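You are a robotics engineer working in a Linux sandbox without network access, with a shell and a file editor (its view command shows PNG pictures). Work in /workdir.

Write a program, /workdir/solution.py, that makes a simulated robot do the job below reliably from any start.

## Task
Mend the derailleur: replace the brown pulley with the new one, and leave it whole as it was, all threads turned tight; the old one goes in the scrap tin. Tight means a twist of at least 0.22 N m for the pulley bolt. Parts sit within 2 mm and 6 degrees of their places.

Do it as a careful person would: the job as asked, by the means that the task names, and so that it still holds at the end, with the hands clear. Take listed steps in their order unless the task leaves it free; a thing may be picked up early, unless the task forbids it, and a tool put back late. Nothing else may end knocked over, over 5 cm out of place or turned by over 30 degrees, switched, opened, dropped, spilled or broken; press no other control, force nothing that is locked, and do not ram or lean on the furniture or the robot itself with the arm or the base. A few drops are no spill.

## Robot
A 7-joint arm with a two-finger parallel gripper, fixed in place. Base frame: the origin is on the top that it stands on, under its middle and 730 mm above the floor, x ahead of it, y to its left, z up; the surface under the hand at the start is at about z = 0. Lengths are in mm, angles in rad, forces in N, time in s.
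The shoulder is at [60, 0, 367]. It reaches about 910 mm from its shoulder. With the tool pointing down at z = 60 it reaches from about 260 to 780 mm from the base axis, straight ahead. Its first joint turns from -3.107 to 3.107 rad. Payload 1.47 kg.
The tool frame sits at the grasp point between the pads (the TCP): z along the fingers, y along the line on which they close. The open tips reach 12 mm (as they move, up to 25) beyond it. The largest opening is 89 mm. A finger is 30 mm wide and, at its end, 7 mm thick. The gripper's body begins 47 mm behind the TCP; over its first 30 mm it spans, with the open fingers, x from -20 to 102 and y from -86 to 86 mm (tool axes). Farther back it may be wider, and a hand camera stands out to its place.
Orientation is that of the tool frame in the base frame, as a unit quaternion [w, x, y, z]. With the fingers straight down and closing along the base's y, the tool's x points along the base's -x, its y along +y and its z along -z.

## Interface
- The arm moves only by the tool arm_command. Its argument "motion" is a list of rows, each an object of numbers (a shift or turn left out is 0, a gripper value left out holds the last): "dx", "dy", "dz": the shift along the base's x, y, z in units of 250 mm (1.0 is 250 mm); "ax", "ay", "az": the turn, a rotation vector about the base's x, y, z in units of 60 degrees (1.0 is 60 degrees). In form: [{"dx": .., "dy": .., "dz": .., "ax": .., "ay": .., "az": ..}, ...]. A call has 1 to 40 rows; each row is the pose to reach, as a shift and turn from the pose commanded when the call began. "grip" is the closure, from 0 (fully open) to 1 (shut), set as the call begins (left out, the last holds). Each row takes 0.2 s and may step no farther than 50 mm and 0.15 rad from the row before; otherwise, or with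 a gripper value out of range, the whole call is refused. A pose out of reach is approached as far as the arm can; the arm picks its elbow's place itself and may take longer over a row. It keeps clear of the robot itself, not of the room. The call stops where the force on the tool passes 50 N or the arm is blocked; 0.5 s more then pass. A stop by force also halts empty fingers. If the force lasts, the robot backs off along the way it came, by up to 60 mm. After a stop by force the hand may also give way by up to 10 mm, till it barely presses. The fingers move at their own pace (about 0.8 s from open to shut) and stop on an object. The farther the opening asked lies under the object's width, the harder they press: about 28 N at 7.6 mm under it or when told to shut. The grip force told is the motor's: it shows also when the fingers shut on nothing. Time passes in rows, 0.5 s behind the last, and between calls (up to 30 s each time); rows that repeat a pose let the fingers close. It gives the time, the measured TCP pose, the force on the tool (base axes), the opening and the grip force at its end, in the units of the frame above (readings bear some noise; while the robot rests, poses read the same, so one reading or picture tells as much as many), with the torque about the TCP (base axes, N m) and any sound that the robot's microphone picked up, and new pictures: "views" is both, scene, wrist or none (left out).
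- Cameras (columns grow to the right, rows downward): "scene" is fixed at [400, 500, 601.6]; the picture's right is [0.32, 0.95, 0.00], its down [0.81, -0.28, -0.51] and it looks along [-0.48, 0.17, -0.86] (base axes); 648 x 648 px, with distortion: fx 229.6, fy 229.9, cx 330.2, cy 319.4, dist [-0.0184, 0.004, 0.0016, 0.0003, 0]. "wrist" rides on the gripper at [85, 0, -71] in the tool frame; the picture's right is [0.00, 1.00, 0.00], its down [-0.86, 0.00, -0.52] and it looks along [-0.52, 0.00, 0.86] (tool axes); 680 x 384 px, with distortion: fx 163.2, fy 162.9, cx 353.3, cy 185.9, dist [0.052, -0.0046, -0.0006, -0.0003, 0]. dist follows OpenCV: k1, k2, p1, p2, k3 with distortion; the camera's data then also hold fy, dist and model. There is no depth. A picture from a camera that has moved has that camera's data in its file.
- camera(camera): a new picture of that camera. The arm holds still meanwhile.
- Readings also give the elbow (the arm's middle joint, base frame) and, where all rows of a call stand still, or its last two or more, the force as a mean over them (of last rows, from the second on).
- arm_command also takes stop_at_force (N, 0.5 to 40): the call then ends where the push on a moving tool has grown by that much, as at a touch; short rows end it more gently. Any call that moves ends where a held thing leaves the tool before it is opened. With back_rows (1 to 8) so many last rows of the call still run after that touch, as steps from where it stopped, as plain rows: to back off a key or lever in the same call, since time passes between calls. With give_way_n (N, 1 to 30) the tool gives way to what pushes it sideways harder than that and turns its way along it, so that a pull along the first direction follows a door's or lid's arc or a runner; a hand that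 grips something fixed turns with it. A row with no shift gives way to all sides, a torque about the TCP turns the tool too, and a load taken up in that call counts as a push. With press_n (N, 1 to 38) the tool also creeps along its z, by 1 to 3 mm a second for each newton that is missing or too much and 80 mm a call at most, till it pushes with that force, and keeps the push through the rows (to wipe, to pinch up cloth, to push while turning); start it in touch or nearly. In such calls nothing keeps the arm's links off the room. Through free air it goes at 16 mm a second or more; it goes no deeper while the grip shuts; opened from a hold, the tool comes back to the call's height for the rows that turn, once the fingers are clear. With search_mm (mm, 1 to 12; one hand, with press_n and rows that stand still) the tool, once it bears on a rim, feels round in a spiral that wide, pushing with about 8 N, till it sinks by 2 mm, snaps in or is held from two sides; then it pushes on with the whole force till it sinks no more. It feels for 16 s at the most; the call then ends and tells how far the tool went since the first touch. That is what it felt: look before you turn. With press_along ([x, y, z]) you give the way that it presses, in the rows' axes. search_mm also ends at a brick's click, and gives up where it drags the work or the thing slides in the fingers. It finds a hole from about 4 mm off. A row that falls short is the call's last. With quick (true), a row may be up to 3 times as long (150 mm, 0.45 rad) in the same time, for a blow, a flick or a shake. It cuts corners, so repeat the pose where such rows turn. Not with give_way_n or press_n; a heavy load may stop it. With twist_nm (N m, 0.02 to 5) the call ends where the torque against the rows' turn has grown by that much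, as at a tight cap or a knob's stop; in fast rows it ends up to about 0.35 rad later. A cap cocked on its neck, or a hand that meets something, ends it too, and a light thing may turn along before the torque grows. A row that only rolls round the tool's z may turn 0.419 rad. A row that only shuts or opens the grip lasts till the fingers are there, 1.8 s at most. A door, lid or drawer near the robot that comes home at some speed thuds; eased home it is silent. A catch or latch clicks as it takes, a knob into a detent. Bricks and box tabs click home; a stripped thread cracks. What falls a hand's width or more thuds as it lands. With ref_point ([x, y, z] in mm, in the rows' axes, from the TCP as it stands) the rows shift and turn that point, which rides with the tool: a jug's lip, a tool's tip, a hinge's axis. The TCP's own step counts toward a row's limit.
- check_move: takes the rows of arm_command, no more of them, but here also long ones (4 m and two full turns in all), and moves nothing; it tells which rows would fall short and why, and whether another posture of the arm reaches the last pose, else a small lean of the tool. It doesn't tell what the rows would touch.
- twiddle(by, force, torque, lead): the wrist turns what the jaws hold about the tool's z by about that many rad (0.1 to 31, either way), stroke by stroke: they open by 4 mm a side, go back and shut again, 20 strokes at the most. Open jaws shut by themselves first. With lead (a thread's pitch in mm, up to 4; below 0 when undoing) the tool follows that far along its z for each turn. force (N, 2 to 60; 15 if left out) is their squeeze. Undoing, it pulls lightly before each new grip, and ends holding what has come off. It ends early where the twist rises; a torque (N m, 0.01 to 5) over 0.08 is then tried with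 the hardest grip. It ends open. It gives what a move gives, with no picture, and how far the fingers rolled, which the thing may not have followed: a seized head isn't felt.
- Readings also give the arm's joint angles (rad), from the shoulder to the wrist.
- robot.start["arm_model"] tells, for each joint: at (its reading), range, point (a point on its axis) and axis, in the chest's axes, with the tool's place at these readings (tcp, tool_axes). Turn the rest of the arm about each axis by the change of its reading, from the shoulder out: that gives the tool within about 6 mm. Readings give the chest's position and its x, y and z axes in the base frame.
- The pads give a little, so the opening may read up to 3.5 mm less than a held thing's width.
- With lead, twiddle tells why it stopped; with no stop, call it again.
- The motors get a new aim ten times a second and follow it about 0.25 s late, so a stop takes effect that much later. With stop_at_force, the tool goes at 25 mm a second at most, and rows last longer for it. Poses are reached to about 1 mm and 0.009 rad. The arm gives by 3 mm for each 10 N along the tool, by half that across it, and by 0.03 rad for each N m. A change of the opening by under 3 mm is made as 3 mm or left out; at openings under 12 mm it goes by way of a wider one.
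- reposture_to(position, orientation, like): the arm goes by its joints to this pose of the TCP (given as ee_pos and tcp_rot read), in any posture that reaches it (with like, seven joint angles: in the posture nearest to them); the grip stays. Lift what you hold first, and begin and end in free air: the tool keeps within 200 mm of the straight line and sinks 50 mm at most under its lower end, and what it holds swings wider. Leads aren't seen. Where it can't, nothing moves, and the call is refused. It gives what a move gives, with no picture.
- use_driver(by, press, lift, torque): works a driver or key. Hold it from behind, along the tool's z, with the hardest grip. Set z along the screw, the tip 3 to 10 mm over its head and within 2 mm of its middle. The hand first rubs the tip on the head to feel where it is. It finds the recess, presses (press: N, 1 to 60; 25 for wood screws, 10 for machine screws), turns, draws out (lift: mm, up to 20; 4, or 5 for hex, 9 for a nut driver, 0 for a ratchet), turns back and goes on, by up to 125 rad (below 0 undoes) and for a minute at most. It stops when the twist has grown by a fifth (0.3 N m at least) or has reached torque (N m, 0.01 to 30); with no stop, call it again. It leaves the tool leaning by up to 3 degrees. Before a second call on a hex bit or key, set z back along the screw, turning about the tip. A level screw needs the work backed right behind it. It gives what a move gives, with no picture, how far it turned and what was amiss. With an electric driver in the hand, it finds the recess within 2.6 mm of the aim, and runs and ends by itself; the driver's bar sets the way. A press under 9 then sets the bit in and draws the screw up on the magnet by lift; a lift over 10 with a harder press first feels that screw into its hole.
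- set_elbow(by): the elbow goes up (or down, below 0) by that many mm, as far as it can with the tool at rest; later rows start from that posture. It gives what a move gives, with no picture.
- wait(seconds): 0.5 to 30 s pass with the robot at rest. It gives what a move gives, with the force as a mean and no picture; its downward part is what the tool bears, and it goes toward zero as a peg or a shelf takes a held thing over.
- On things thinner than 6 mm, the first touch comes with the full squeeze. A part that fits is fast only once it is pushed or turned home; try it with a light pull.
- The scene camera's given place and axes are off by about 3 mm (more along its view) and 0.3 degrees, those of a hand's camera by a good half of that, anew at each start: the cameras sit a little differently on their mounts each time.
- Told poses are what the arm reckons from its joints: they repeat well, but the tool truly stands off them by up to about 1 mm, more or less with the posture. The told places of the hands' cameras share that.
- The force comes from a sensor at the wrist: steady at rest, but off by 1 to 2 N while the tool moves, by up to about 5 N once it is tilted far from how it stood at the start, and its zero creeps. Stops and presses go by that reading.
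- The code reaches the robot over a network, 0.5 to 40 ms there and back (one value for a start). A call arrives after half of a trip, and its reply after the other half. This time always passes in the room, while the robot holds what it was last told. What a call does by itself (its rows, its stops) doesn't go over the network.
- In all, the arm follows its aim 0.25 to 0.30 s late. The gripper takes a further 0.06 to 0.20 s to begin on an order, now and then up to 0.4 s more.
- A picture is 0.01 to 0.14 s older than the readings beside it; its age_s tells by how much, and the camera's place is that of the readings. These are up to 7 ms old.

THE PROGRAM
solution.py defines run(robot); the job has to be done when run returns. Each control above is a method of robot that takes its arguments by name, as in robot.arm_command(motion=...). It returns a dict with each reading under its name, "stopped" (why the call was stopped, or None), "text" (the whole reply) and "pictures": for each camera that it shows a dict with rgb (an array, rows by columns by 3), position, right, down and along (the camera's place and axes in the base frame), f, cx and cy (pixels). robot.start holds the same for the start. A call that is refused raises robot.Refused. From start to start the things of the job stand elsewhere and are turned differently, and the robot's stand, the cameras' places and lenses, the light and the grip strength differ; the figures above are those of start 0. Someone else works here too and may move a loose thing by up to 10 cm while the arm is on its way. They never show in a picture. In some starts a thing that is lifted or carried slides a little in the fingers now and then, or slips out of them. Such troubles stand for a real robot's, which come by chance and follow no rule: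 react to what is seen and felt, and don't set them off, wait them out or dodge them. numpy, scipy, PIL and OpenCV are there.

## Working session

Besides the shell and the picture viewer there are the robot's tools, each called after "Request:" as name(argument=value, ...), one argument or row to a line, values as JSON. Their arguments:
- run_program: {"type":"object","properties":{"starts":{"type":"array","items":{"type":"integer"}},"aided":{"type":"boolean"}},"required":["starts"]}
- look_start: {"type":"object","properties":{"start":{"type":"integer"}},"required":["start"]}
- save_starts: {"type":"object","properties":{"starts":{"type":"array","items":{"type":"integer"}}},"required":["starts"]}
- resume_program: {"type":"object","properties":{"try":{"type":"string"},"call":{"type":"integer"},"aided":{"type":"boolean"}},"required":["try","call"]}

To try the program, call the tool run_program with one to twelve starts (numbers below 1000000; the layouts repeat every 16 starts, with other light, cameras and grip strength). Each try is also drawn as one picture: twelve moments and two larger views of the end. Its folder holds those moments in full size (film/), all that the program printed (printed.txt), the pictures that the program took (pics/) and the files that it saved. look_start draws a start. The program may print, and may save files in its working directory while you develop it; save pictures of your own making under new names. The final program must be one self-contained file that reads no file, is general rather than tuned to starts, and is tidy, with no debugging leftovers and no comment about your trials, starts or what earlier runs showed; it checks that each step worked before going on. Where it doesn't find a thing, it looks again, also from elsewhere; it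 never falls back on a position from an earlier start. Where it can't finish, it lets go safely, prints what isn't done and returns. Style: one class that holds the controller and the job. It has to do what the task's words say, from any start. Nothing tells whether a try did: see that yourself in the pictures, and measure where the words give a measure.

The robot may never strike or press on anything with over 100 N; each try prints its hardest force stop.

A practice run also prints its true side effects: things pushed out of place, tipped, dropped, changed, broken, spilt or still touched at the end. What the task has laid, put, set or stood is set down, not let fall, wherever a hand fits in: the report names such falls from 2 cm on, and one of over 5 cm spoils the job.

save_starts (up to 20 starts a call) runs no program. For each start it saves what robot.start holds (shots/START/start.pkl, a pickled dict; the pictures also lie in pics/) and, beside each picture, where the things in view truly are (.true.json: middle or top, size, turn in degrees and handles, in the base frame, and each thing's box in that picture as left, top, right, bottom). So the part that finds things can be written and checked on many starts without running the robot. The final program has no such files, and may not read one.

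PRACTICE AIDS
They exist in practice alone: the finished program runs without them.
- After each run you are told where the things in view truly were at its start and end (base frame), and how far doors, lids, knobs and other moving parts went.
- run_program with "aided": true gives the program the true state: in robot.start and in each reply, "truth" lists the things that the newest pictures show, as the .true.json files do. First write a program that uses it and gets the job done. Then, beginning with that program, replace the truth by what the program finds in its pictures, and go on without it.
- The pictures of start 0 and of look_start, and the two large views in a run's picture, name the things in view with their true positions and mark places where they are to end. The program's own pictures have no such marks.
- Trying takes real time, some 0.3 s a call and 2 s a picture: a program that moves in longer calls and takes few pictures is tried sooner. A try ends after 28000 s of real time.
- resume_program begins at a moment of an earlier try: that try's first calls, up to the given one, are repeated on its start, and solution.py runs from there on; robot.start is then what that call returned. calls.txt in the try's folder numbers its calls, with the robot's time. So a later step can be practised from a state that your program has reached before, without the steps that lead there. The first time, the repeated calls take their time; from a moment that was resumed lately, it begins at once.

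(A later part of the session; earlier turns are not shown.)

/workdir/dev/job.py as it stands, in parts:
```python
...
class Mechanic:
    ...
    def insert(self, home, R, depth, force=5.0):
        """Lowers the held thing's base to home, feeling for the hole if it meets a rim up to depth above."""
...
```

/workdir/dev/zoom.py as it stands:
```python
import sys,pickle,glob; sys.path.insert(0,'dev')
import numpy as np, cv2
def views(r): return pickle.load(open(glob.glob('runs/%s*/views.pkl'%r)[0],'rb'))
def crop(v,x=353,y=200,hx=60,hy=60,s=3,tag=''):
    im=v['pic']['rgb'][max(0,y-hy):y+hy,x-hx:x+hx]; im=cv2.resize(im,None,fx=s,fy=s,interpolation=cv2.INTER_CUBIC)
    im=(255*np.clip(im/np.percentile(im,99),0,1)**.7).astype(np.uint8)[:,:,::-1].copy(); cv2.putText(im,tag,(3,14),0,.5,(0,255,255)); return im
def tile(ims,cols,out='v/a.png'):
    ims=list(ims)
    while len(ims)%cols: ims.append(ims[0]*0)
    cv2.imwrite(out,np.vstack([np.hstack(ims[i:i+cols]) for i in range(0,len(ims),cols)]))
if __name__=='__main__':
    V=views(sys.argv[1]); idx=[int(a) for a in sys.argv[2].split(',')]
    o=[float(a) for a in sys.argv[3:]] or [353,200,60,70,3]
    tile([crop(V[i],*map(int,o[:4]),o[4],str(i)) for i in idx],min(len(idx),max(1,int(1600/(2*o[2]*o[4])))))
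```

View /workdir/runs/016_start40/film.png

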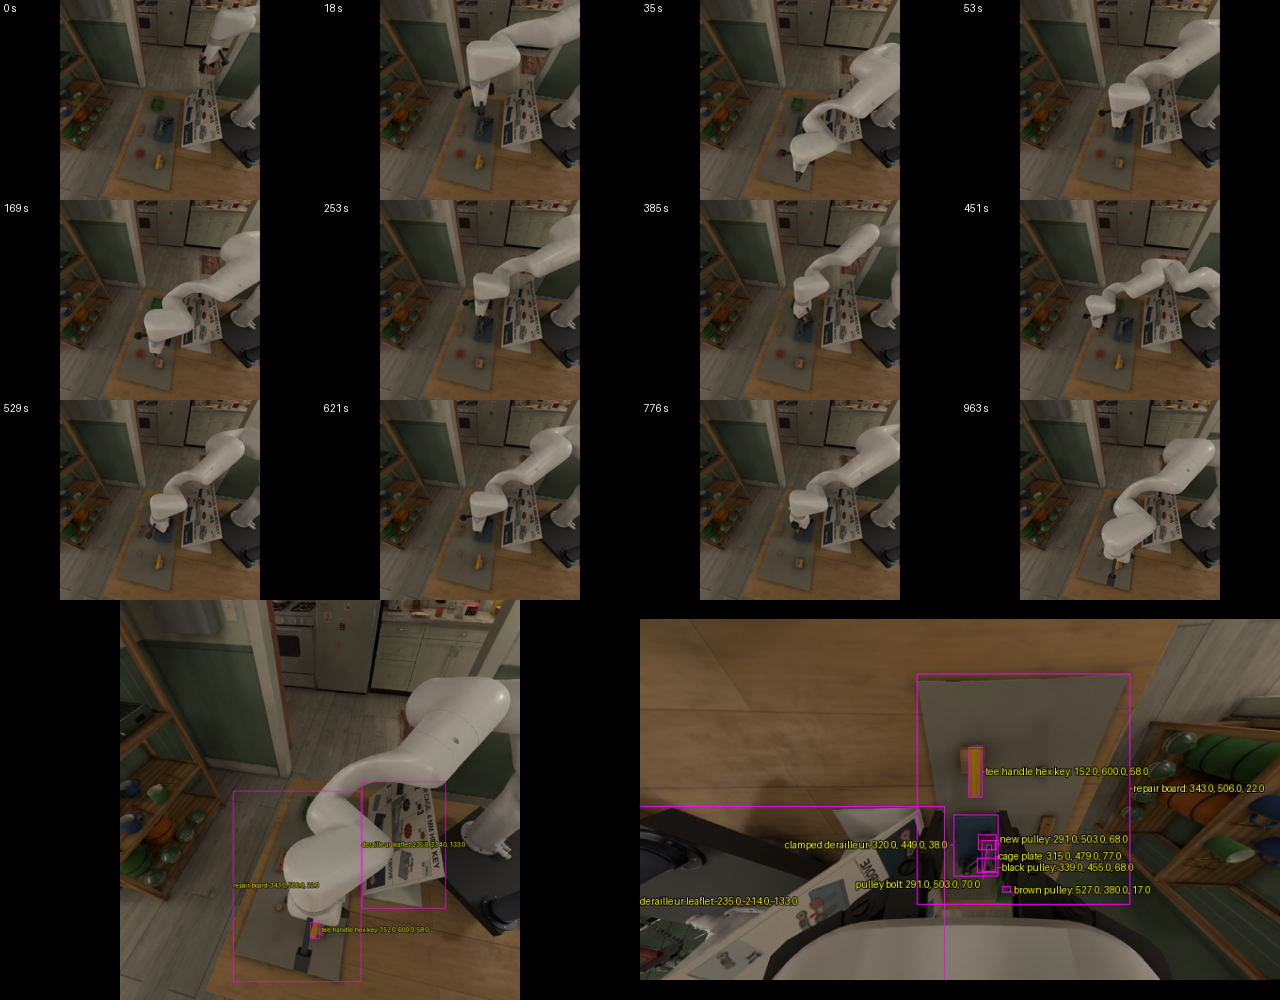

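```bash
cd /workdir; f(){ echo "==== $1"; cut -c1-150 runs/016_start$1/log.txt | grep -v "match stand\|match cage\|survey\|match block\|match key" | awk '/inspect key/{a=$0; getline; sub(/.*hold key/,""); print a, $0; next}{print}' | sed 's/the commanded pose.*//' ; }; f 33; f 42; f 38
```

```text
==== 33
0/-1 === STEP 0 prepare [] t 0.00
4/0 stand? 0.95 0.86 [314.6 478.6 0.00]
18/5 mount [-0.91 -0.25 1.01] 0.98 [314.4 476.8 0.00]
18/5 === STEP 1 work_bolt [1.00 -1.00] t 30.00
23/7 key lean [0.03 0.03 1.00] [153.4 599.2 94.8]
26/7 grasp key [0.04 -0.62 -0.53] [0.04 -0.72 -0.73] 16.10 [-0.10 0.20 -0.10] 28.00
26/7    hold key [0.34 0.50 83.2] [-0.03 -0.13 0.21]
30/8 inspect key 0.95 0.99 0.71  [0.18 1.43 83.7] [-1.01 -0.01 0.21]
30/8 bolt height 1 0.85 1.00 60.89
33/9 inspect key 0.95 0.90 0.30  [0.45 1.43 83.6] [-1.01 -0.01 0.21]
34/9 key on [290.4 501.0 0.00] [-0.41 0.14 -0.66]
35/9 drive 105.30 -8.97  [290.8 501.1 162.7] [-0.15 0.91 -0.00]
36/10 inspect key 0.95 0.91 0.40  [0.36 1.42 83.2] [-1.01 -0.01 0.21]
37/10 drive 124.80 -8.97  [290.7 501.3 163.2] [0.19 -0.17 0.00]
38/11 inspect key 0.95 0.84 3.57  [2.77 1.42 80.5] [-1.01 -0.01 0.21]
43/12 inspect key 0.94 0.99 3.39  [0.79 0.63 82.9] [-0.46 0.31 0.21]
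43/12 bolt height 1 0.82 1.00 62.68
46/13 inspect key 0.94 0.88 3.59  [3.04 0.63 80.1] [-0.46 0.31 0.21]
49/14 inspect key 0.94 0.99 3.84  [0.42 0.42 83.1] [-0.30 0.17 0.21]
49/14 bolt height 1 0.83 1.00 62.63
53/15 inspect key 0.95 0.89 3.12  [2.25 0.42 80.6] [-0.30 0.17 0.21]
56/16 inspect key 0.94 0.99 3.31  [0.41 0.29 83.3] [-0.20 0.22 0.21]
56/16 bolt height 1 0.83 1.00 62.77
59/17 inspect key 0.96 0.86 2.51  [2.07 0.29 81.4] [-0.20 0.22 0.21]
62/18 inspect key 0.94 0.98 2.54  [0.30 0.36 83.2] [-0.26 0.23 0.21]
62/18 bolt height 1 0.82 1.00 62.85
65/19 inspect key 0.95 0.88 3.52  [2.40 0.36 80.4] [-0.26 0.23 0.21]
68/20 inspect key 0.95 0.99 3.23  [0.69 0.14 83.1] [-0.10 0.20 0.21]
68/20 bolt height 1 0.83 1.00 62.79
71/21 inspect key 0.95 0.88 2.89  [2.32 0.15 80.8] [-0.10 0.20 0.21]
74/22 inspect key 0.93 0.99 3.29  [0.25 0.28 83.4] [-0.19 0.11 0.21]
74/22 bolt height 1 0.82 0.95 63.03
77/23 inspect key 0.95 0.90 3.42  [2.36 0.28 80.7] [-0.19 0.11 0.21]
80/24 inspect key 0.94 0.98 3.43  [0.31 0.31 83.4] [-0.22 0.16 0.21]
80/24 bolt height 1 0.83 1.00 62.79
83/25 inspect key 0.95 0.88 3.30  [2.11 0.31 80.7] [-0.22 0.16 0.21]
86/26 inspect key 0.95 0.99 3.11  [0.46 0.31 83.3] [-0.22 0.16 0.21]
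86/26 bolt height 1 0.82 1.00 62.88
89/27 inspect key 0.95 0.88 3.22  [2.44 0.31 80.8] [-0.22 0.16 0.21]
==== 42
0/-1 === STEP 0 prepare [] t 0.00
4/0 stand? 0.95 0.86 [312.2 409.9 0.00]
18/5 mount [1.83 1.33 -2.71] 0.99 [315.0 407.3 -0.00]
18/5 === STEP 1 work_bolt [1.00 -1.00] t 29.50
23/7 key lean [0.04 0.02 1.00] [154.4 529.5 94.6]
26/7 grasp key [0.11 0.34 -0.25] [0.11 0.24 -0.35] 15.50 [-0.10 0.10 0.60] 27.70
26/7    hold key [-0.14 0.14 83.7] [-0.28 -0.04 0.06]
30/8 inspect key 0.92 0.98 0.82  [-2.32 0.13 83.8] [-0.09 -1.04 0.06]
30/8 bolt height 1 0.82 1.00 61.19
33/9 inspect key 0.94 0.85 1.18  [-2.99 0.13 84.8] [-0.09 -1.04 0.06]
34/9 key on [290.7 431.4 0.00] [-0.21 -0.19 -0.19]
35/9 drive 102.40 -8.97  [290.6 430.9 162.6] [0.48 -1.43 -0.00]
36/10 inspect key 0.97 0.88 1.32  [-2.38 0.13 83.6] [-0.09 -1.04 0.06]
38/10 drive 144.70 -8.97  [291.2 430.2 163.5] [0.42 -1.24 0.00]
39/11 inspect key 0.96 0.89 0.45  [-2.82 0.13 83.7] [-0.09 -1.04 0.06]
44/12 inspect key 0.92 0.97 0.37  [-2.11 -0.84 83.8] [0.60 -0.78 0.07]
44/12 bolt height 1 0.81 1.00 62.94
47/13 inspect key 0.95 0.81 0.59  [-1.78 -0.84 83.4] [0.60 -0.78 0.07]
48/13 key on [290.8 431.6 0.00] [0.32 -0.43 -0.20]
49/13 drive 201.80 -8.97  [290.5 430.4 165.4] [1.29 -1.02 -0.00]
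50/14 inspect key 0.97 0.83 0.60  [-2.13 -0.83 83.8] [0.60 -0.78 0.07]
52/14 drive 265.40 -6.67  [291.4 430.3 170.5] [-1.62 0.19 0.01]
53/15 inspect key 0.96 0.86 0.27  [-2.02 -0.82 83.6] [0.60 -0.78 0.07]
55/15 drive 316.50 -0.35 the grip bears no more twist [291.4 430.8 163.9] [1.90 -0.43 0.00]
56/16 inspect key 0.98 0.85 2.92  [0.22 -0.82 81.7] [0.60 -0.78 0.07]
61/17 inspect key 0.93 0.98 2.79  [-3.53 -0.90 83.7] [0.62 -2.06 0.06]
61/17 bolt height 1 0.28 0.50 62.48
==== 38
0/-1 === STEP 0 prepare [] t 0.00
4/0 stand? 0.89 0.96 [239.7 548.7 0.00]
18/5 mount [1.78 0.83 1.69] 0.97 [243.3 547.7 0.00]
18/5 === STEP 1 work_bolt [1.00 -1.00] t 31.50
23/7 key lean [0.03 0.03 1.00] [82.4 669.9 94.2]
26/7 grasp key [0.64 -0.23 -0.84] [0.14 -0.13 -0.14] 16.00 [-0.10 -0.10 0.60] 28.20
26/7    hold key [-0.19 0.30 83.9] [-0.21 -0.26 -0.06]
30/8 inspect key 0.93 0.98 1.13  [-2.03 1.00 84.5] [-0.70 -0.90 -0.06]
30/8 bolt height 1 0.80 1.00 61.05
33/9 inspect key 0.97 0.87 1.15  [-1.26 0.98 83.6] [-0.70 -0.90 -0.06]
34/9 key on [219.0 571.9 0.00] [0.25 -0.25 -0.98]
35/9 drive 92.60 -6.34 it comes no further out [218.9 576.8 163.9] [0.44 0.17 0.00]
40/10 inspect key 0.93 0.98 3.05  [-1.96 0.26 86.7] [-0.17 -1.15 -0.06]
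40/10 bolt height 1 0.79 1.00 61.19
44/11 inspect key 0.97 0.84 0.55  [-1.42 0.24 86.6] [-0.17 -1.15 -0.06]
45/11 key on [219.0 572.0 0.00] [1.45 0.18 0.02]
46/11 drive 158.90 -8.99  [219.2 572.5 167.6] [0.04 0.36 0.00]
47/12 inspect key 0.98 0.65 1.90  [-1.13 0.24 88.5] [-0.17 -1.15 -0.06]
48/12 drive 199.70 -8.97  [219.9 571.9 173.1] [-0.17 0.56 0.00]
49/13 inspect key 0.95 0.84 4.70  [-1.24 0.24 93.2] [-0.17 -1.15 -0.06]
54/14 inspect key 0.95 0.98 0.63  [-1.44 -0.09 92.7] [0.07 -1.04 -0.05]
54/14 bolt height 1 0.77 0.90 63.35
56/15 inspect key 0.98 0.98 0.22  [-1.18 -0.45 92.9] [0.32 -0.91 -0.05]
59/16 inspect key 0.98 0.94 1.23  [-2.80 -0.07 93.8] [0.06 -1.49 -0.06]
60/16 land key [-0.48 0.63 33.8] [0.07 0.07 0.09]
61/16    STOP arm_command stopped in row 3: the force on the tool changed by as much as was asked; 
62/16 pressed [-0.38 0.43 30.7] [-0.30 -2.00 4.70]
63/16    STOP arm_command stopped in row 6: it sank and bears again, or is held from two sides; 
63/16 searched [2.02 -5.07 3.27] [-0.80 3.50 -3.30] stopped in row 6: it sank and bears again, or is held from two sides; 
71/18 key lean [0.07 0.05 1.00] [78.6 664.9 94.7]
74/18 grasp key [0.16 -0.01 0.02] [2.06 1.89 1.02] 16.80 [2.30 3.50 0.20] 27.80
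74/18    hold key [-0.09 -3.51 85.2] [0.54 -0.11 -0.16]
78/19 inspect key 0.95 0.97 7.43  [-0.81 -1.07 92.1] [0.77 -0.35 -0.16]
78/19 bolt height 1 0.78 1.00 63.71
81/20 inspect key 0.98 0.97 0.63  [-0.78 -1.07 92.6] [0.77 -0.07 -0.16]
84/21 inspect key 0.98 0.93 4.50  [-2.32 -0.63 97.1] [0.44 -0.77 -0.17]
84/21 RETRY return_key
87/22 inspect key 0.98 0.98 1.13  [-0.70 -0.55 96.3] [0.40 -0.21 -0.16]
90/23 inspect key 0.98 0.94 0.65  [-1.41 -0.26 96.8] [0.18 -0.45 -0.17]
91/23 land key [0.33 -0.03 33.8] [-0.32 0.10 0.03]
92/23    STOP arm_command stopped in row 3: the force on the tool changed by as much as was asked; 
93/23 pressed [-0.57 0.47 31.1] [-0.50 -1.70 5.00]
94/23    STOP arm_command stopped in row 6: it sank and bears again, or is held from two sides; 
94/23 searched [0.73 -5.63 2.06] [-0.80 2.30 -1.00] stopped in row 6: it sank and bears again, or is held from two sides; 
102/25 key lean [0.07 0.04 1.00] [78.7 664.0 94.4]
105/25 grasp key [0.22 0.16 -0.04] [1.42 1.26 -0.54] 18.00 [0.60 2.40 0.30] 27.20
105/25    hold key [0.26 -2.50 83.6] [0.39 0.10 -0.14]
109/26 inspect key 0.93 0.98 3.07  [-0.69 1.28 85.5] [-0.91 0.37 -0.13]
109/26 bolt height 1 0.79 1.00 63.52
112/27 inspect key 0.97 0.83 2.06  [0.26 1.25 83.7] [-0.91 0.37 -0.13]
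115/28 inspect key 0.93 0.98 1.98  [-0.95 0.98 85.4] [-0.70 0.23 -0.13]
115/28 bolt height 1 0.79 0.90 63.27
118/29 inspect key 0.97 0.80 1.78  [0.07 0.96 84.0] [-0.70 0.23 -0.13]
119/29 key on [219.1 572.1 0.00] [-0.08 0.01 0.17]
120/29 drive 387.10 -4.21  [218.0 570.4 169.8] [0.90 -0.91 -0.01]
121/30 inspect key 0.95 0.83 0.33  [0.40 0.98 84.0] [-0.70 0.23 -0.13]
122/30 drive 422.50 -2.98 the grip bears no more twist [219.0 572.3 169.1] [0.55 0.48 -0.00]
123/31 inspect key 0.94 0.86 3.99  [1.24 0.96 87.9] [-0.70 0.23 -0.13]
128/32 inspect key 0.94 0.98 1.22  [-0.10 -0.03 88.9] [0.01 -0.25 -0.13]
128/32 bolt height 1 0.77 1.00 63.57
131/33 inspect key 0.97 0.84 0.04  [-0.09 -0.01 88.9] [0.01 -0.25 -0.13]
132/33 key on [216.8 571.0 0.00] [-0.56 -0.55 -0.36]
133/33 drive 447.20 -0.07 the grip bears no more twist [217.3 570.2 169.2] [-0.02 0.16 0.00]
134/34 inspect key 0.98 0.82 0.39  [0.29 -0.01 88.9] [0.01 -0.25 -0.13]
135/34 drive 502.50 -6.65  [216.9 570.0 179.6] [0.57 -0.01 0.00]
136/35 inspect key 0.98 0.85 4.87  [0.59 -0.01 93.8] [0.01 -0.25 -0.13]
141/36 inspect key 0.95 0.98 0.63  [-0.64 0.06 94.0] [-0.04 -0.70 -0.13]
141/36 bolt height 1 0.76 1.00 63.89
143/37 inspect key 0.98 0.98 0.64  [-0.03 -0.19 93.7] [0.14 -0.65 -0.13]
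146/38 inspect key 0.98 0.94 0.50  [-0.65 -0.19 94.1] [0.14 -0.87 -0.13]
147/38 land key [0.01 0.20 34.1] [-0.06 -0.07 -0.09]
148/38    STOP arm_command stopped in row 3: the force on the tool changed by as much as was asked; 
149/38 pressed [0.31 -0.20 19.0] [0.00 0.20 -0.10]
150/38 searched [0.41 -4.60 -0.15] [-0.60 4.00 6.10] None chest axes: [[1.0, 0.0, 0.0], [0.0, 1.0, 0.0001], [0.0, -0.0001, 1.0]]
159/40 key lean [0.10 0.04 0.99] [80.2 664.0 94.0]
162/40 grasp key [0.40 -0.14 -0.84] [1.70 0.86 -0.14] 18.00 [1.80 3.60 0.40] 27.10
162/40    hold key [0.40 -2.22 84.1] [0.28 -0.13 -0.18]
166/41 inspect key 0.92 0.98 2.89  [-1.09 1.40 85.9] [-0.99 -0.30 -0.18]
166/41 bolt height 1 0.80 0.95 64.14
169/42 inspect key 0.97 0.85 1.75  [-0.07 1.37 84.5] [-0.99 -0.30 -0.18]
170/42 key on [216.5 570.7 0.00] [-0.41 -0.06 -0.42]
171/42 drive 629.40 -0.07 the grip bears no more twist [216.6 569.8 164.7] [0.92 -0.13 -0.00]
172/43 inspect key 0.93 0.93 1.79  [-1.80 1.41 84.9] [-0.99 -0.30 -0.18]
173/43 drive 693.10 -5.60 the bit has found no recess [214.7 569.2 170.7] [0.88 -0.34 -0.00]
```

```bash
cd /workdir; cut -c1-150 runs/016_start45/log.txt | grep -v "match stand" | awk '/STEP 4/{p=1} p' | sed 's/the commanded pose.*//'; cat runs/016_start41/log.txt
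```

```text
86/26 === STEP 4 bolt_to_rack [1.00] t 443.30
88/27 match rack 0.96 1.00 [363.3 554.7] [1.63 0.16] 3.11
90/28 match cage 0.80 0.92 [278.8 441.5] [0.17 0.13] -0.19
90/28 bolt height 1 0.81 0.75 64.16
95/28 grasp bolt [-0.37 0.41 -0.73] [-0.37 0.51 -0.53] 8.10 [-0.10 0.20 0.40] 27.70
95/28    hold bolt [-0.14 0.53 37.2] [0.15 -0.06 0.03]
100/29 inspect [0.81 0.77 0.57 0.22 0.13] 0.76 [-0.44 -0.53 0.00]
100/29    hold bolt [-0.58 -0.01 37.2] [-0.36 -0.03 0.03]
100/29 match rack again 0.93 0.86 [363.8 555.5] [0.49 0.79] -0.41
101/29 land bolt [0.30 0.21 13.2] [0.27 0.24 0.03]
102/29    STOP arm_command stopped in row 3: the force on the tool changed by as much as was asked; 
103/29 pressed [0.40 0.71 0.10] [-1.90 -2.70 5.30]
105/29 === STEP 5 bolt_to_rack [-1.00] t 465.70
108/30 match rack 0.95 1.00 [363.6 554.9] [0.30 0.23] 0.00
110/31 match cage 0.85 0.94 [278.6 441.5] [0.24 0.42] -0.32
110/31 bolt height -1 0.76 0.95 63.37
115/31 grasp bolt [0.35 0.41 -0.33] [-0.25 -0.09 -0.63] 8.10 [-0.60 -0.30 0.50] 27.50
115/31    hold bolt [0.39 -0.06 37.1] [0.27 0.24 0.04]
120/32 inspect [0.83 0.89 0.77 0.50 0.33] 0.95 [-2.12 -0.22 2.73]
120/32    hold bolt [-1.73 -0.28 39.8] [0.15 -0.06 0.04]
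120/32 match rack again 0.93 0.78 [363.9 555.4] [0.36 0.48] -0.15
121/32 land bolt [0.22 0.33 13.6] [0.17 0.19 -0.01]
122/32    STOP arm_command stopped in row 3: the force on the tool changed by as much as was asked; 
123/32 pressed [0.82 0.73 6.68] [-1.30 -1.90 5.30]
124/32 searched [1.92 2.23 0.38] [-0.50 2.30 4.50] None chest axes: [[1.0, 0.0, 0.0001], [0.0, 1.0, 0.0001], [-0.0001, -0.0001, 1.0]]
126/32 === STEP 6 plate_aside [] t 504.40
129/33 bare board [380.8 459.2 9.00] [380.8 459.2 9.00]
131/34 match plate 0.91 0.97 [278.7 441.5] [-0.05 0.22] 0.06
135/35 match plate again 0.67 0.89 [279.0 441.5] [0.24 -0.01] 0.20
137/35 grasp plate [0.16 0.28 0.09] [-0.44 -0.12 -0.51] 3.90 [-0.40 0.00 0.20] 25.80
137/35    hold plate [-0.15 0.42 30.2] [-0.06 0.15 0.03]
142/36 inspect [0.89 0.89 0.88 0.87 0.83] 0.88 [0.24 -1.01 -0.00]
142/36    hold plate [0.09 -0.59 30.2] [0.11 -0.04 0.03]
143/36 land plate [-0.72 -0.14 3.00] [0.11 -0.04 0.22]
144/36 pressed [-0.22 0.26 0.20] [-0.80 -1.00 3.10]
146/36 === STEP 7 scrap_old_pulley [] t 528.30
149/37 match tin 0.98 0.99 [490.3 343.0] [1.42 -0.89] -3.13
151/38 match old pulley 0.89 0.85 [254.3 465.3] [-0.44 -0.06] 0.62
155/39 match pulley again 0.75 0.81 [254.0 465.8] [-0.28 0.51] 0.39
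155/39 pulley z [0.10 -0.01 -0.67]
157/39 grasp old pulley [-0.27 -0.05 0.24] [0.13 0.35 0.44] 44.90 [1.20 2.30 0.00] 27.80
157/39    hold old pulley [-0.20 -0.41 22.1] [0.26 0.02 -8.55]
162/40 match tin again 0.66 0.51 [487.5 340.1] [-2.82 -2.86] 0.13
163/40 land old pulley [-0.39 0.05 2.61] [-0.02 -0.26 0.16]
164/40 pressed [0.31 0.15 -0.39] [-1.00 -0.80 4.10]
166/40 === STEP 8 fit_new_pulley [] t 556.50
169/41 match cage 0.97 0.96 [279.0 441.2] [0.08 -0.24] 0.07
171/42 match new pulley 0.98 0.99 [229.1 632.6] [0.95 1.45] -1.89
175/43 match pulley again 0.89 0.80 [229.2 632.3] [0.01 -0.28] -0.31
175/43 pulley z [-0.10 0.18 0.74]
177/43 grasp new pulley [-0.07 0.92 -0.47] [-0.07 0.92 -0.17] 45.30 [-0.30 0.10 0.30] 27.00
177/43    hold new pulley [-0.89 -0.26 21.5] [-0.00 -0.00 106.5]
182/44 inspect [0.78 0.72 0.53 0.25 0.13] 0.73 [0.63 -0.32 0.00]
182/44    hold new pulley [-0.26 -0.58 21.5] [-0.00 -0.00 106.8]
183/44 land new pulley [0.35 0.23 5.01] [-0.00 0.00 -0.14]
184/44 pressed [-0.05 0.53 0.31] [-1.80 -1.20 4.80]
191/44 feel [303.1 417.2 72.0] 72.09 [-1.50 -2.00 5.10]
197/44 feel [254.9 465.2 72.0] 71.99 [-0.90 -2.30 5.20]
198/44 === STEP 9 plate_on [] t 599.40
201/45 match cage 0.97 0.98 [279.0 441.2] [0.02 -0.30] -0.64
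203/46 match plate 0.72 0.86 [380.9 459.3] [0.22 -0.24] 0.07
207/47 match plate again 0.66 0.68 [380.3 460.1] [-0.57 0.84] 0.31
209/47 grasp plate [0.24 0.04 0.39] [0.24 -0.06 0.29] 3.90 [-0.20 0.20 0.10] 25.90
209/47    hold plate [0.30 -0.23 31.0] [0.19 0.17 -0.08]
214/48 inspect [0.62 0.63 0.61 0.61 0.57] 0.96 [0.11 -0.20 -0.00]
214/48    hold plate [0.41 -0.43 31.0] [0.15 0.06 -0.08]
215/48 land plate [0.11 0.15 4.70] [0.05 0.11 -0.01]
216/48 pressed [-0.09 1.05 -0.50] [-0.90 -1.50 6.20]
223/48 feel [255.2 465.5 75.0] 74.59 [-0.80 -1.70 6.60]
229/48 feel [302.8 417.0 75.0] 74.69 [-1.00 -1.60 4.70]
230/48 === STEP 10 bolt_to_cage [1.00] t 638.50
233/49 match cage 0.89 0.93 [279.1 442.0] [0.49 0.44] -0.34
235/50 match rack 0.96 1.00 [362.9 554.8] [-0.63 -0.12] -0.29
235/50 match bolt 0.93 1.00 [349.1 569.8] [0.28 0.85] -0.00
240/50 grasp bolt [0.38 0.28 -0.13] [0.38 0.28 -0.13] 8.10 [-0.50 -0.10 0.20] 28.20
240/50    hold bolt [-0.43 -0.14 37.6] [0.11 0.04 -0.05]
245/51 inspect [0.79 0.86 0.73 0.30 0.31] 0.90 [-2.44 0.14 2.88]
245/51    hold bolt [-2.88 0.00 40.5] [0.11 0.04 -0.05]
245/51 match cage again 0.86 0.97 [278.9 442.0] [-0.16 -0.01] 0.01
246/51 land bolt [0.41 1.17 14.5] [-0.11 -0.04 -0.05]
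247/51    STOP arm_command stopped in row 3: the force on the tool changed by as much as was asked; 
248/51 pressed [0.31 1.07 6.82] [-0.20 -0.50 3.80]
249/51 searched [0.51 0.67 2.12] [-0.70 1.70 5.70] None chest axes: [[1.0, 0.0, 0.0], [0.0, 1.0, 0.0001], [0.0, -0.0001, 1.0]]
251/51 === STEP 11 bolt_to_cage [-1.00] t 677.00
254/52 match cage 0.74 0.89 [279.0 441.5] [0.31 0.28] 0.26
256/53 match rack 0.96 1.00 [363.6 554.8] [0.61 0.05] -0.37
256/53 match bolt 0.82 0.45 [379.5 543.8] [1.91 3.24] -0.00
261/53 grasp bolt [0.03 -0.52 -0.53] [-0.17 -0.22 0.47] 0.00 [-0.30 -0.30 0.10] 22.80
262/53 RETRY bolt_to_cage
265/54 match cage 0.75 0.88 [278.8 441.7] [0.38 0.29] 0.12
267/55 match rack 0.96 1.00 [363.3 554.9] [-0.21 0.08] 0.91
267/55 match bolt 0.81 0.30 [379.1 544.2] [1.49 3.30] -0.00
272/55 grasp bolt [-0.06 0.22 -0.03] [0.14 0.32 -0.03] 0.00 [-0.20 -0.20 0.10] 23.00
273/55 RETRY bolt_to_cage
276/56 match cage 0.74 0.89 [279.0 441.5] [0.34 0.20] 0.11
278/57 match rack 0.96 1.00 [363.6 554.8] [0.25 -0.15] -0.75
278/57 match bolt 0.85 0.35 [379.6 543.5] [1.97 2.98] -0.00
283/57 grasp bolt [0.09 -0.12 0.47] [0.09 -0.12 0.47] 0.00 [-0.40 -0.10 0.40] 22.50
284/57 RETRY bolt_to_cage
287/58 match cage 0.74 0.88 [278.8 441.7] [0.27 0.20] 0.09
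289/59 match rack 0.96 1.00 [363.3 554.9] [-0.25 0.09] 0.59
289/59 match bolt 0.81 0.55 [379.3 544.1] [1.73 3.35] -0.00
294/59 grasp bolt [0.13 -0.23 -0.03] [0.03 -0.33 -0.23] 0.00 [-0.10 0.10 -0.10] 22.90
295/59 RETRY bolt_to_cage
298/60 match cage 0.75 0.91 [279.0 441.7] [0.41 0.24] 0.36
300/61 match rack 0.96 1.00 [363.6 554.9] [0.22 0.06] -0.26
300/61 match bolt 0.83 0.35 [377.6 540.7] [-0.05 -0.03] 0.00
305/61 grasp bolt [-0.44 -0.84 -0.33] [-0.44 -0.84 -0.33] 0.00 [-0.20 -0.10 -0.10] 22.80
306/61 RETRY bolt_to_cage
0/-1 === STEP 0 prepare [] t 0.00
4/0 stand? 0.88 0.90 [314.1 481.5 0.00]
10/2 survey key 0.91 [154.8 603.3 13.0]
10/2 survey rack 0.87 [399.1 592.8 0.00]
10/2 survey tin 0.89 [525.9 382.0 9.00]
10/2 survey new pulley 0.69 [265.3 670.8 19.0]
16/4 survey new pulley 0.68 [265.7 671.0 19.0]
22/6 survey new pulley 0.68 [264.5 671.0 19.0]
28/8 survey new pulley 0.42 [143.1 386.2 19.0]
```

```bash
cd /workdir; python3 - <<'E'
import sys; sys.path.insert(0,'dev')
from zoom import *
ims=[]
for r,i in (('016_start33',12),('016_start33',13),('016_start35',17),('016_start35',18),('016_start38',15),('016_start38',16),('016_start40',11),('016_start42',16)):
    ims.append(crop(views(r)[i],353,210,50,70,3.6,r[-2:]+':%d'%i))
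tile(ims,4)
E
```

```text
(no output)
```

View /workdir/v/a.png

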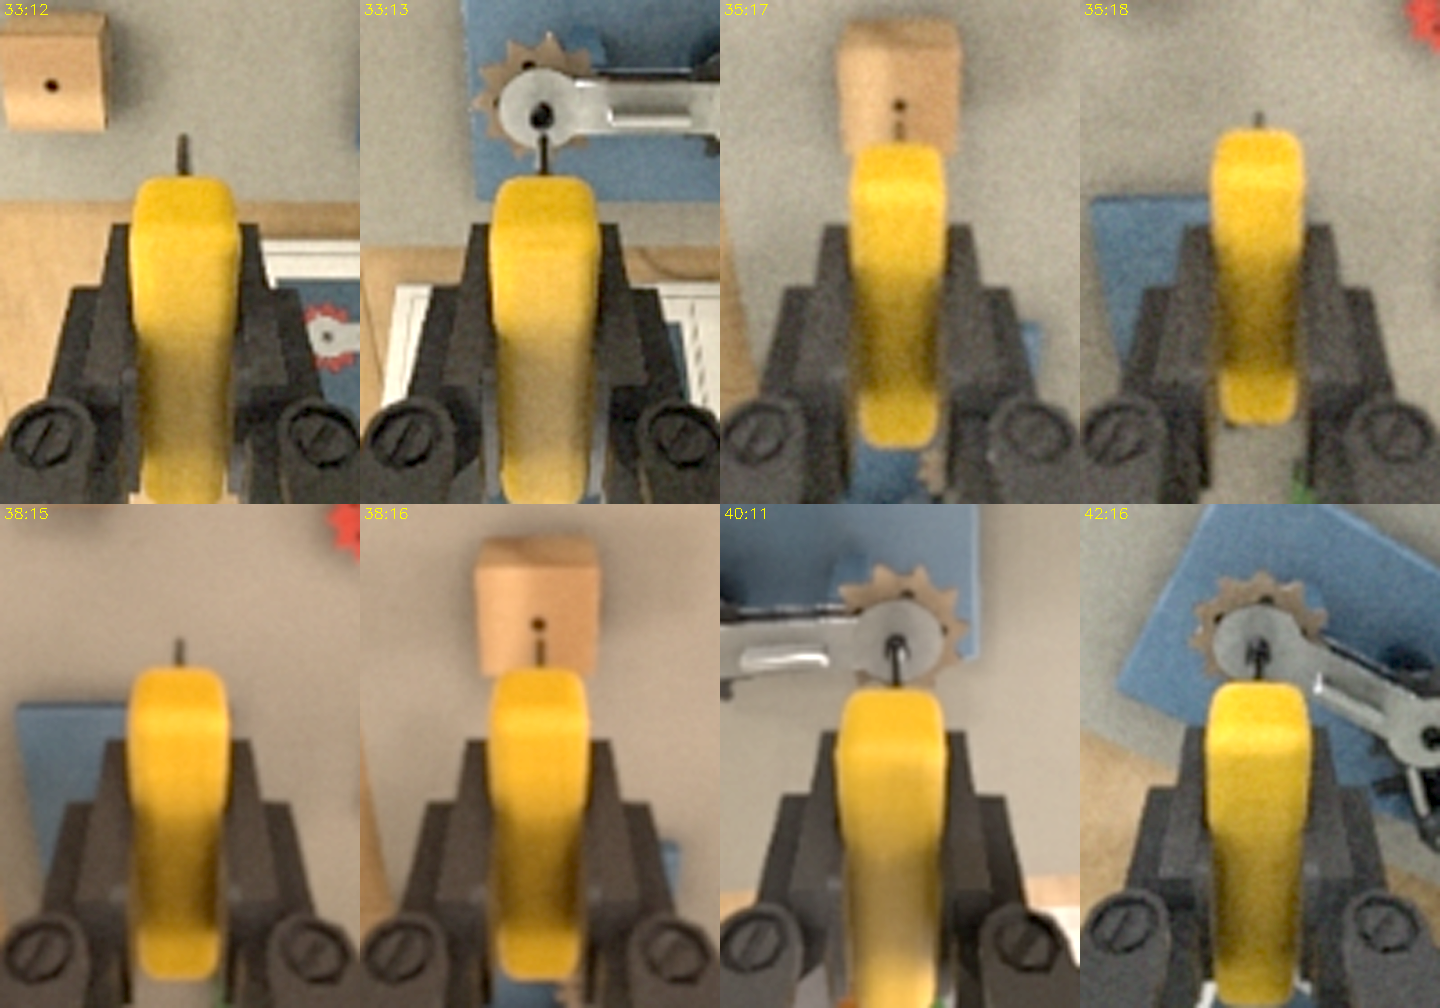

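```bash
cd /workdir; grep -h "match block\|match key" runs/016_start38/log.txt | cut -c1-120; for s in 32 36 39; do echo == $s; cut -c1-130 runs/016_start$s/log.txt | grep -v "match stand\|match cage\|survey\|match block\|match key" | awk '/inspect key/{a=$0; getline; sub(/.*hold key/,""); print a, $0; next}{print}' | sed 's/the commanded pose.*//' | sed -n '6,60p' | grep -v "bolt height\|key on" | head -32; done; python3 - <<'E'
import sys; sys.path.insert(0,'dev')
from zoom import *
ims=[]
for r,i in (('016_start40',26),('016_start40',29),('016_start45',29),('016_start45',32),('016_start45',51),('016_start40',48)):
    ims.append(crop(views(r)[i],353,190,30,30,8,r[-2:]+':%d'%i))
for r,i in (('016_start45',50),('016_start45',53),('016_start40',50)):
    ims.append(crop(views(r)[i],353,150,60,60,4,r[-2:]+':%d'%i))
tile(ims,3)
E
```

```text
20/6 match key 0.99 0.87 [82.1 669.9] [3.73 0.65] 2.48
20/6 match block 0.83 0.67 [80.2 667.8] [-1.94 -2.05] -0.20
23/7 match key again 0.99 0.89 [82.5 669.8] [0.42 -0.06] 0.59
56/15 match block 0.92 0.87 [80.2 668.3] [0.03 0.47] -0.16
59/16 match block again 0.72 0.82 [80.7 667.9] [0.51 -0.44] 0.78
68/17 match key 0.98 0.54 [79.0 666.9] [-2.90 -0.61] 0.16
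68/17 match block 0.59 0.63 [74.0 661.7] [-5.03 -5.19] -0.34
71/18 match key again 0.99 0.93 [77.9 665.5] [-1.16 -1.37] -0.06
81/20 match block 0.92 0.63 [80.6 668.0] [6.62 6.31] 0.26
84/21 match block again 0.71 0.82 [80.5 667.9] [-0.11 -0.06] 0.22
87/22 match block 0.91 0.75 [80.3 668.2] [-0.35 0.18] -0.06
90/23 match block again 0.72 0.84 [80.3 667.8] [0.06 -0.39] 0.29
99/24 match key 0.98 0.50 [79.4 665.1] [-2.31 -3.10] 0.53
99/24 match block 0.59 0.63 [73.8 661.4] [-5.63 -3.70] 0.26
102/25 match key again 0.99 0.89 [78.2 664.3] [-1.18 -0.81] -0.72
143/37 match block 0.90 0.85 [80.4 668.3] [6.56 6.93] -0.45
146/38 match block again 0.72 0.82 [80.8 667.7] [0.45 -0.59] -0.07
156/39 match key 0.98 0.96 [80.1 664.0] [-1.26 -4.11] 0.59
156/39 match block 0.65 0.44 [73.9 661.6] [-6.21 -2.41] -0.95
159/40 match key again 0.99 0.81 [79.8 664.5] [-0.35 0.55] -0.86
== 32
26/7 grasp key [-0.48 -0.70 -0.18] [0.32 -0.00 0.02] 15.50 [-0.40 -0.20 0.30] 28.00
26/7    hold key [-0.21 0.13 84.0] [-0.24 -0.30 0.04]
30/8 inspect key 0.92 0.97 0.59  [-1.03 -0.21 84.6] [0.14 -0.77 0.04]
33/9 inspect key 0.97 0.89 0.34  [-0.88 -0.20 84.9] [0.14 -0.77 0.04]
35/9 drive 112.40 -8.97 it comes no further out [188.4 540.8 159.4] [-0.08 -0.51 0.00]
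40/10 inspect key 0.93 0.97 1.34  [-0.42 -0.38 83.6] [0.27 -0.63 0.05]
43/11 inspect key 0.97 0.82 0.50  [-0.63 -0.37 84.0] [0.27 -0.63 0.05]
45/11 drive 173.90 -8.97  [183.5 535.8 167.0] [0.72 -0.09 -0.00]
46/12 inspect key 0.98 0.80 3.43  [-0.38 -0.38 87.4] [0.27 -0.63 0.05]
51/13 inspect key 0.93 0.97 0.59  [-1.19 0.40 87.6] [-0.28 -0.81 0.04]
54/14 inspect key 0.98 0.88 0.59  [-0.99 0.39 88.2] [-0.28 -0.81 0.04]
56/14 drive 230.80 -8.99  [185.3 536.9 168.3] [0.52 0.46 0.00]
57/15 inspect key 0.97 0.82 0.78  [-1.27 0.40 87.4] [-0.28 -0.81 0.04]
58/15 drive 257.90 -6.58 the grip bears no more twist [184.1 536.3 168.0] [0.81 -0.08 0.00]
59/16 inspect key 0.96 0.80 0.83  [-0.50 0.39 87.1] [-0.28 -0.81 0.04]
60/16 drive 316.10 -6.49  [185.1 535.0 175.1] [-0.62 0.25 -0.00]
61/17 inspect key 0.96 0.88 1.21  [-1.70 0.40 87.3] [-0.28 -0.81 0.04]
62/17 drive 345.90 -8.97  [184.4 536.9 168.4] [-0.10 0.61 0.00]
63/18 inspect key 0.96 0.76 1.08  [-0.89 0.39 86.6] [-0.28 -0.81 0.04]
64/18 drive 362.10 0.00 the grip bears no more twist [183.3 536.3 170.5] [0.28 -0.15 0.00]
65/19 inspect key 0.95 0.91 4.20  [-0.75 0.40 90.7] [-0.28 -0.81 0.04]
70/20 inspect key 0.94 0.96 1.97  [1.39 -0.55 89.2] [0.39 -0.14 0.04]
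73/21 inspect key 0.97 0.90 0.53  [1.07 -0.54 89.6] [0.39 -0.14 0.04]
75/21 drive 386.20 0.00 the grip bears no more twist [183.1 534.9 170.1] [0.47 -0.13 0.00]
76/22 inspect key 0.97 0.87 1.14  [2.11 -0.54 89.1] [0.39 -0.14 0.04]
77/22 drive 398.10 -0.07 the grip bears no more twist [185.0 535.1 169.8] [0.24 0.39 0.00]
78/23 inspect key 0.97 0.79 0.37  [2.02 -0.55 88.8] [0.39 -0.14 0.04]
79/23 drive 435.40 0.00 the bit has found no recess [184.6 537.6 173.0] [-0.64 0.20 -0.00]
84/24 inspect key 0.94 0.91 2.49  [0.24 -0.50 91.2] [0.36 -1.13 0.04]
84/24 === STEP 2 work_bolt [-1.00 -1.00] t 443.50
86/25 inspect key 0.93 0.93 0.43  [0.74 -0.34 91.5] [0.24 -1.02 0.04]
89/26 inspect key 0.94 0.86 3.14  [2.02 -0.33 88.6] [0.24 -1.02 0.04]
== 36
26/7 grasp key [0.35 0.07 -0.19] [0.35 0.07 0.01] 15.50 [-0.30 -0.30 0.50] 28.10
26/7    hold key [0.10 -0.23 84.0] [-0.05 -0.06 -0.04]
30/8 inspect key 0.94 0.96 1.85  [-1.63 -0.72 85.7] [0.50 -0.75 -0.04]
33/9 inspect key 0.97 0.90 4.53  [-1.59 -0.73 90.2] [0.50 -0.75 -0.04]
36/10 inspect key 0.94 0.97 1.21  [-0.66 -0.39 89.7] [0.28 -0.88 -0.04]
39/11 inspect key 0.97 0.85 0.84  [-1.18 -0.40 90.4] [0.28 -0.88 -0.04]
41/11 drive 127.10 -8.97  [256.0 535.6 179.9] [-0.42 0.81 -0.00]
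42/12 inspect key 0.96 0.89 11.48  [-3.43 -0.39 101.7] [0.28 -0.88 -0.04]
47/13 inspect key 0.95 0.89 1.68  [-0.94 -0.35 102.1] [0.26 -0.28 -0.04]
49/14 inspect key 0.97 0.88 1.00  [-2.02 0.21 103.0] [-0.14 -0.76 -0.04]
52/15 inspect key 0.98 0.93 6.33  [9.26 0.30 97.5] [-0.23 4.68 -0.05]
52/15 RETRY return_key
55/16 inspect key 0.97 0.86 6.25  [-1.97 0.81 102.8] [-0.55 -0.70 -0.02]
59/17 inspect key 0.98 0.92 6.48  [9.80 0.84 97.4] [-0.64 4.83 -0.05]
59/17 RETRY return_key
62/18 inspect key 0.97 0.87 1.99  [-0.46 0.25 98.9] [-0.22 -1.32 -0.03]
65/19 inspect key 0.98 0.93 1.63  [9.32 0.74 97.8] [-0.57 4.63 -0.05]
66/19 land key [-0.81 0.76 36.7] [0.30 0.32 -0.03]
67/19    STOP arm_command stopped in row 2: the force on the tool changed by as much as was asked; 
68/19 pressed [-0.41 0.66 36.8] [-0.30 -1.40 4.30]
69/19 searched [-1.81 1.06 36.4] [2.50 -2.40 7.90] None chest axes: [[1.0, 0.0, 0.0], [0.0, 1.0, 0.0002], [0.0, -0.0002, 1.0]]
70/19 searched [-2.81 1.86 36.4] [1.80 -2.90 8.70] None chest axes: [[1.0, 0.0, 0.0001], [0.0, 1.0, 0.0002], [-0.0001, -0.0002, 1.
71/19 searched [-3.91 2.66 36.0] [3.00 -2.10 7.10] None chest axes: [[1.0, 0.0, 0.0], [0.0, 1.0, 0.0002], [0.0, -0.0002, 1.0]]
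72/19 RETRY return_key
75/20 inspect key 0.97 0.29 5.95  [12.1 0.75 92.5] [-0.57 4.63 -0.05]
78/21 inspect key 0.97 0.88 6.46  [24.1 1.96 86.3] [-1.50 10.4 -0.04]
78/21 RETRY return_key
81/22 inspect key 0.97 0.32 4.98  [21.8 2.02 90.7] [-1.50 10.4 -0.04]
85/23 inspect key 0.94 0.80 14.33  [37.4 2.73 77.1] [-2.18 15.9 -0.05]
85/23 RETRY return_key
== 39
26/7 grasp key [0.69 -0.27 -0.05] [0.09 -0.47 -0.25] 15.60 [-0.40 0.20 0.00] 28.10
26/7    hold key [0.73 0.69 83.7] [-0.30 0.23 0.02]
30/8 inspect key 0.93 0.97 0.62  [0.52 0.84 83.4] [-0.59 -0.26 0.02]
33/9 inspect key 0.96 0.88 0.24  [0.76 0.84 83.4] [-0.59 -0.26 0.02]
35/9 drive 110.80 -8.97  [290.1 500.7 166.6] [-0.28 -0.63 0.00]
36/10 inspect key 0.97 0.86 4.31  [0.65 0.84 87.7] [-0.59 -0.26 0.02]
41/11 inspect key 0.95 0.98 0.31  [0.94 0.42 88.0] [-0.31 -0.15 0.02]
44/12 inspect key 0.97 0.86 0.47  [1.38 0.44 88.2] [-0.31 -0.15 0.02]
46/12 drive 172.20 -8.97  [290.4 502.2 167.6] [-0.96 0.77 -0.00]
47/13 inspect key 0.96 0.92 0.81  [1.47 0.45 87.4] [-0.31 -0.15 0.02]
48/13 drive 214.00 -8.97  [289.5 501.1 174.9] [-0.14 -0.45 0.00]
49/14 inspect key 0.97 0.89 5.39  [2.14 0.44 92.7] [-0.31 -0.15 0.02]
54/15 inspect key 0.95 0.85 1.94  [-0.24 0.84 94.6] [-0.59 -1.48 0.02]
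56/16 inspect key 0.98 0.93 1.02  [0.21 0.42 93.6] [-0.30 -1.32 0.03]
59/17 inspect key 0.98 0.91 6.57  [12.0 0.57 88.1] [-0.44 4.23 0.01]
59/17 RETRY return_key
62/18 inspect key 0.97 0.90 1.64  [2.32 0.91 86.7] [-0.69 -2.16 0.04]
65/19 inspect key 0.98 0.95 9.32  [6.40 1.25 96.0] [-0.91 1.65 0.02]
65/19 RETRY return_key
68/20 inspect key 0.97 0.59 4.41  [-1.84 0.60 99.5] [-0.45 -2.28 0.04]
72/21 inspect key 0.98 0.91 5.49  [8.46 -0.05 94.9] [0.04 2.84 0.03]
72/21 RETRY return_key
75/22 inspect key 0.97 0.61 5.61  [-2.14 0.06 99.6] [-0.04 -2.49 0.03]
79/23 inspect key 0.98 0.94 5.48  [8.48 -0.43 95.2] [0.33 2.66 0.04]
79/23 RETRY return_key
82/24 inspect key 0.98 0.63 1.73  [0.87 0.08 93.5] [-0.04 -2.57 0.03]
85/25 inspect key 0.99 0.94 1.41  [9.12 0.58 94.8] [-0.43 2.79 0.02]
86/25 land key [-0.27 0.65 36.6] [0.59 0.02 0.00]
87/25    STOP arm_command stopped in row 2: the force on the tool changed by as much as was asked; 
88/25 pressed [0.13 0.75 36.7] [-0.90 -0.20 3.40]
89/25 searched [-0.17 -1.05 36.5] [-0.20 2.80 6.40] None chest axes: [[1.0, 0.0, 0.0], [0.0, 1.0, 0.0001], [0.0, -0.0001, 1.0]]
90/25 searched [-0.17 -3.45 36.3] [0.30 2.90 5.90] None chest axes: [[1.0, 0.0, 0.0], [0.0, 1.0, 0.0001], [0.0, -0.0001, 1.0]]
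```

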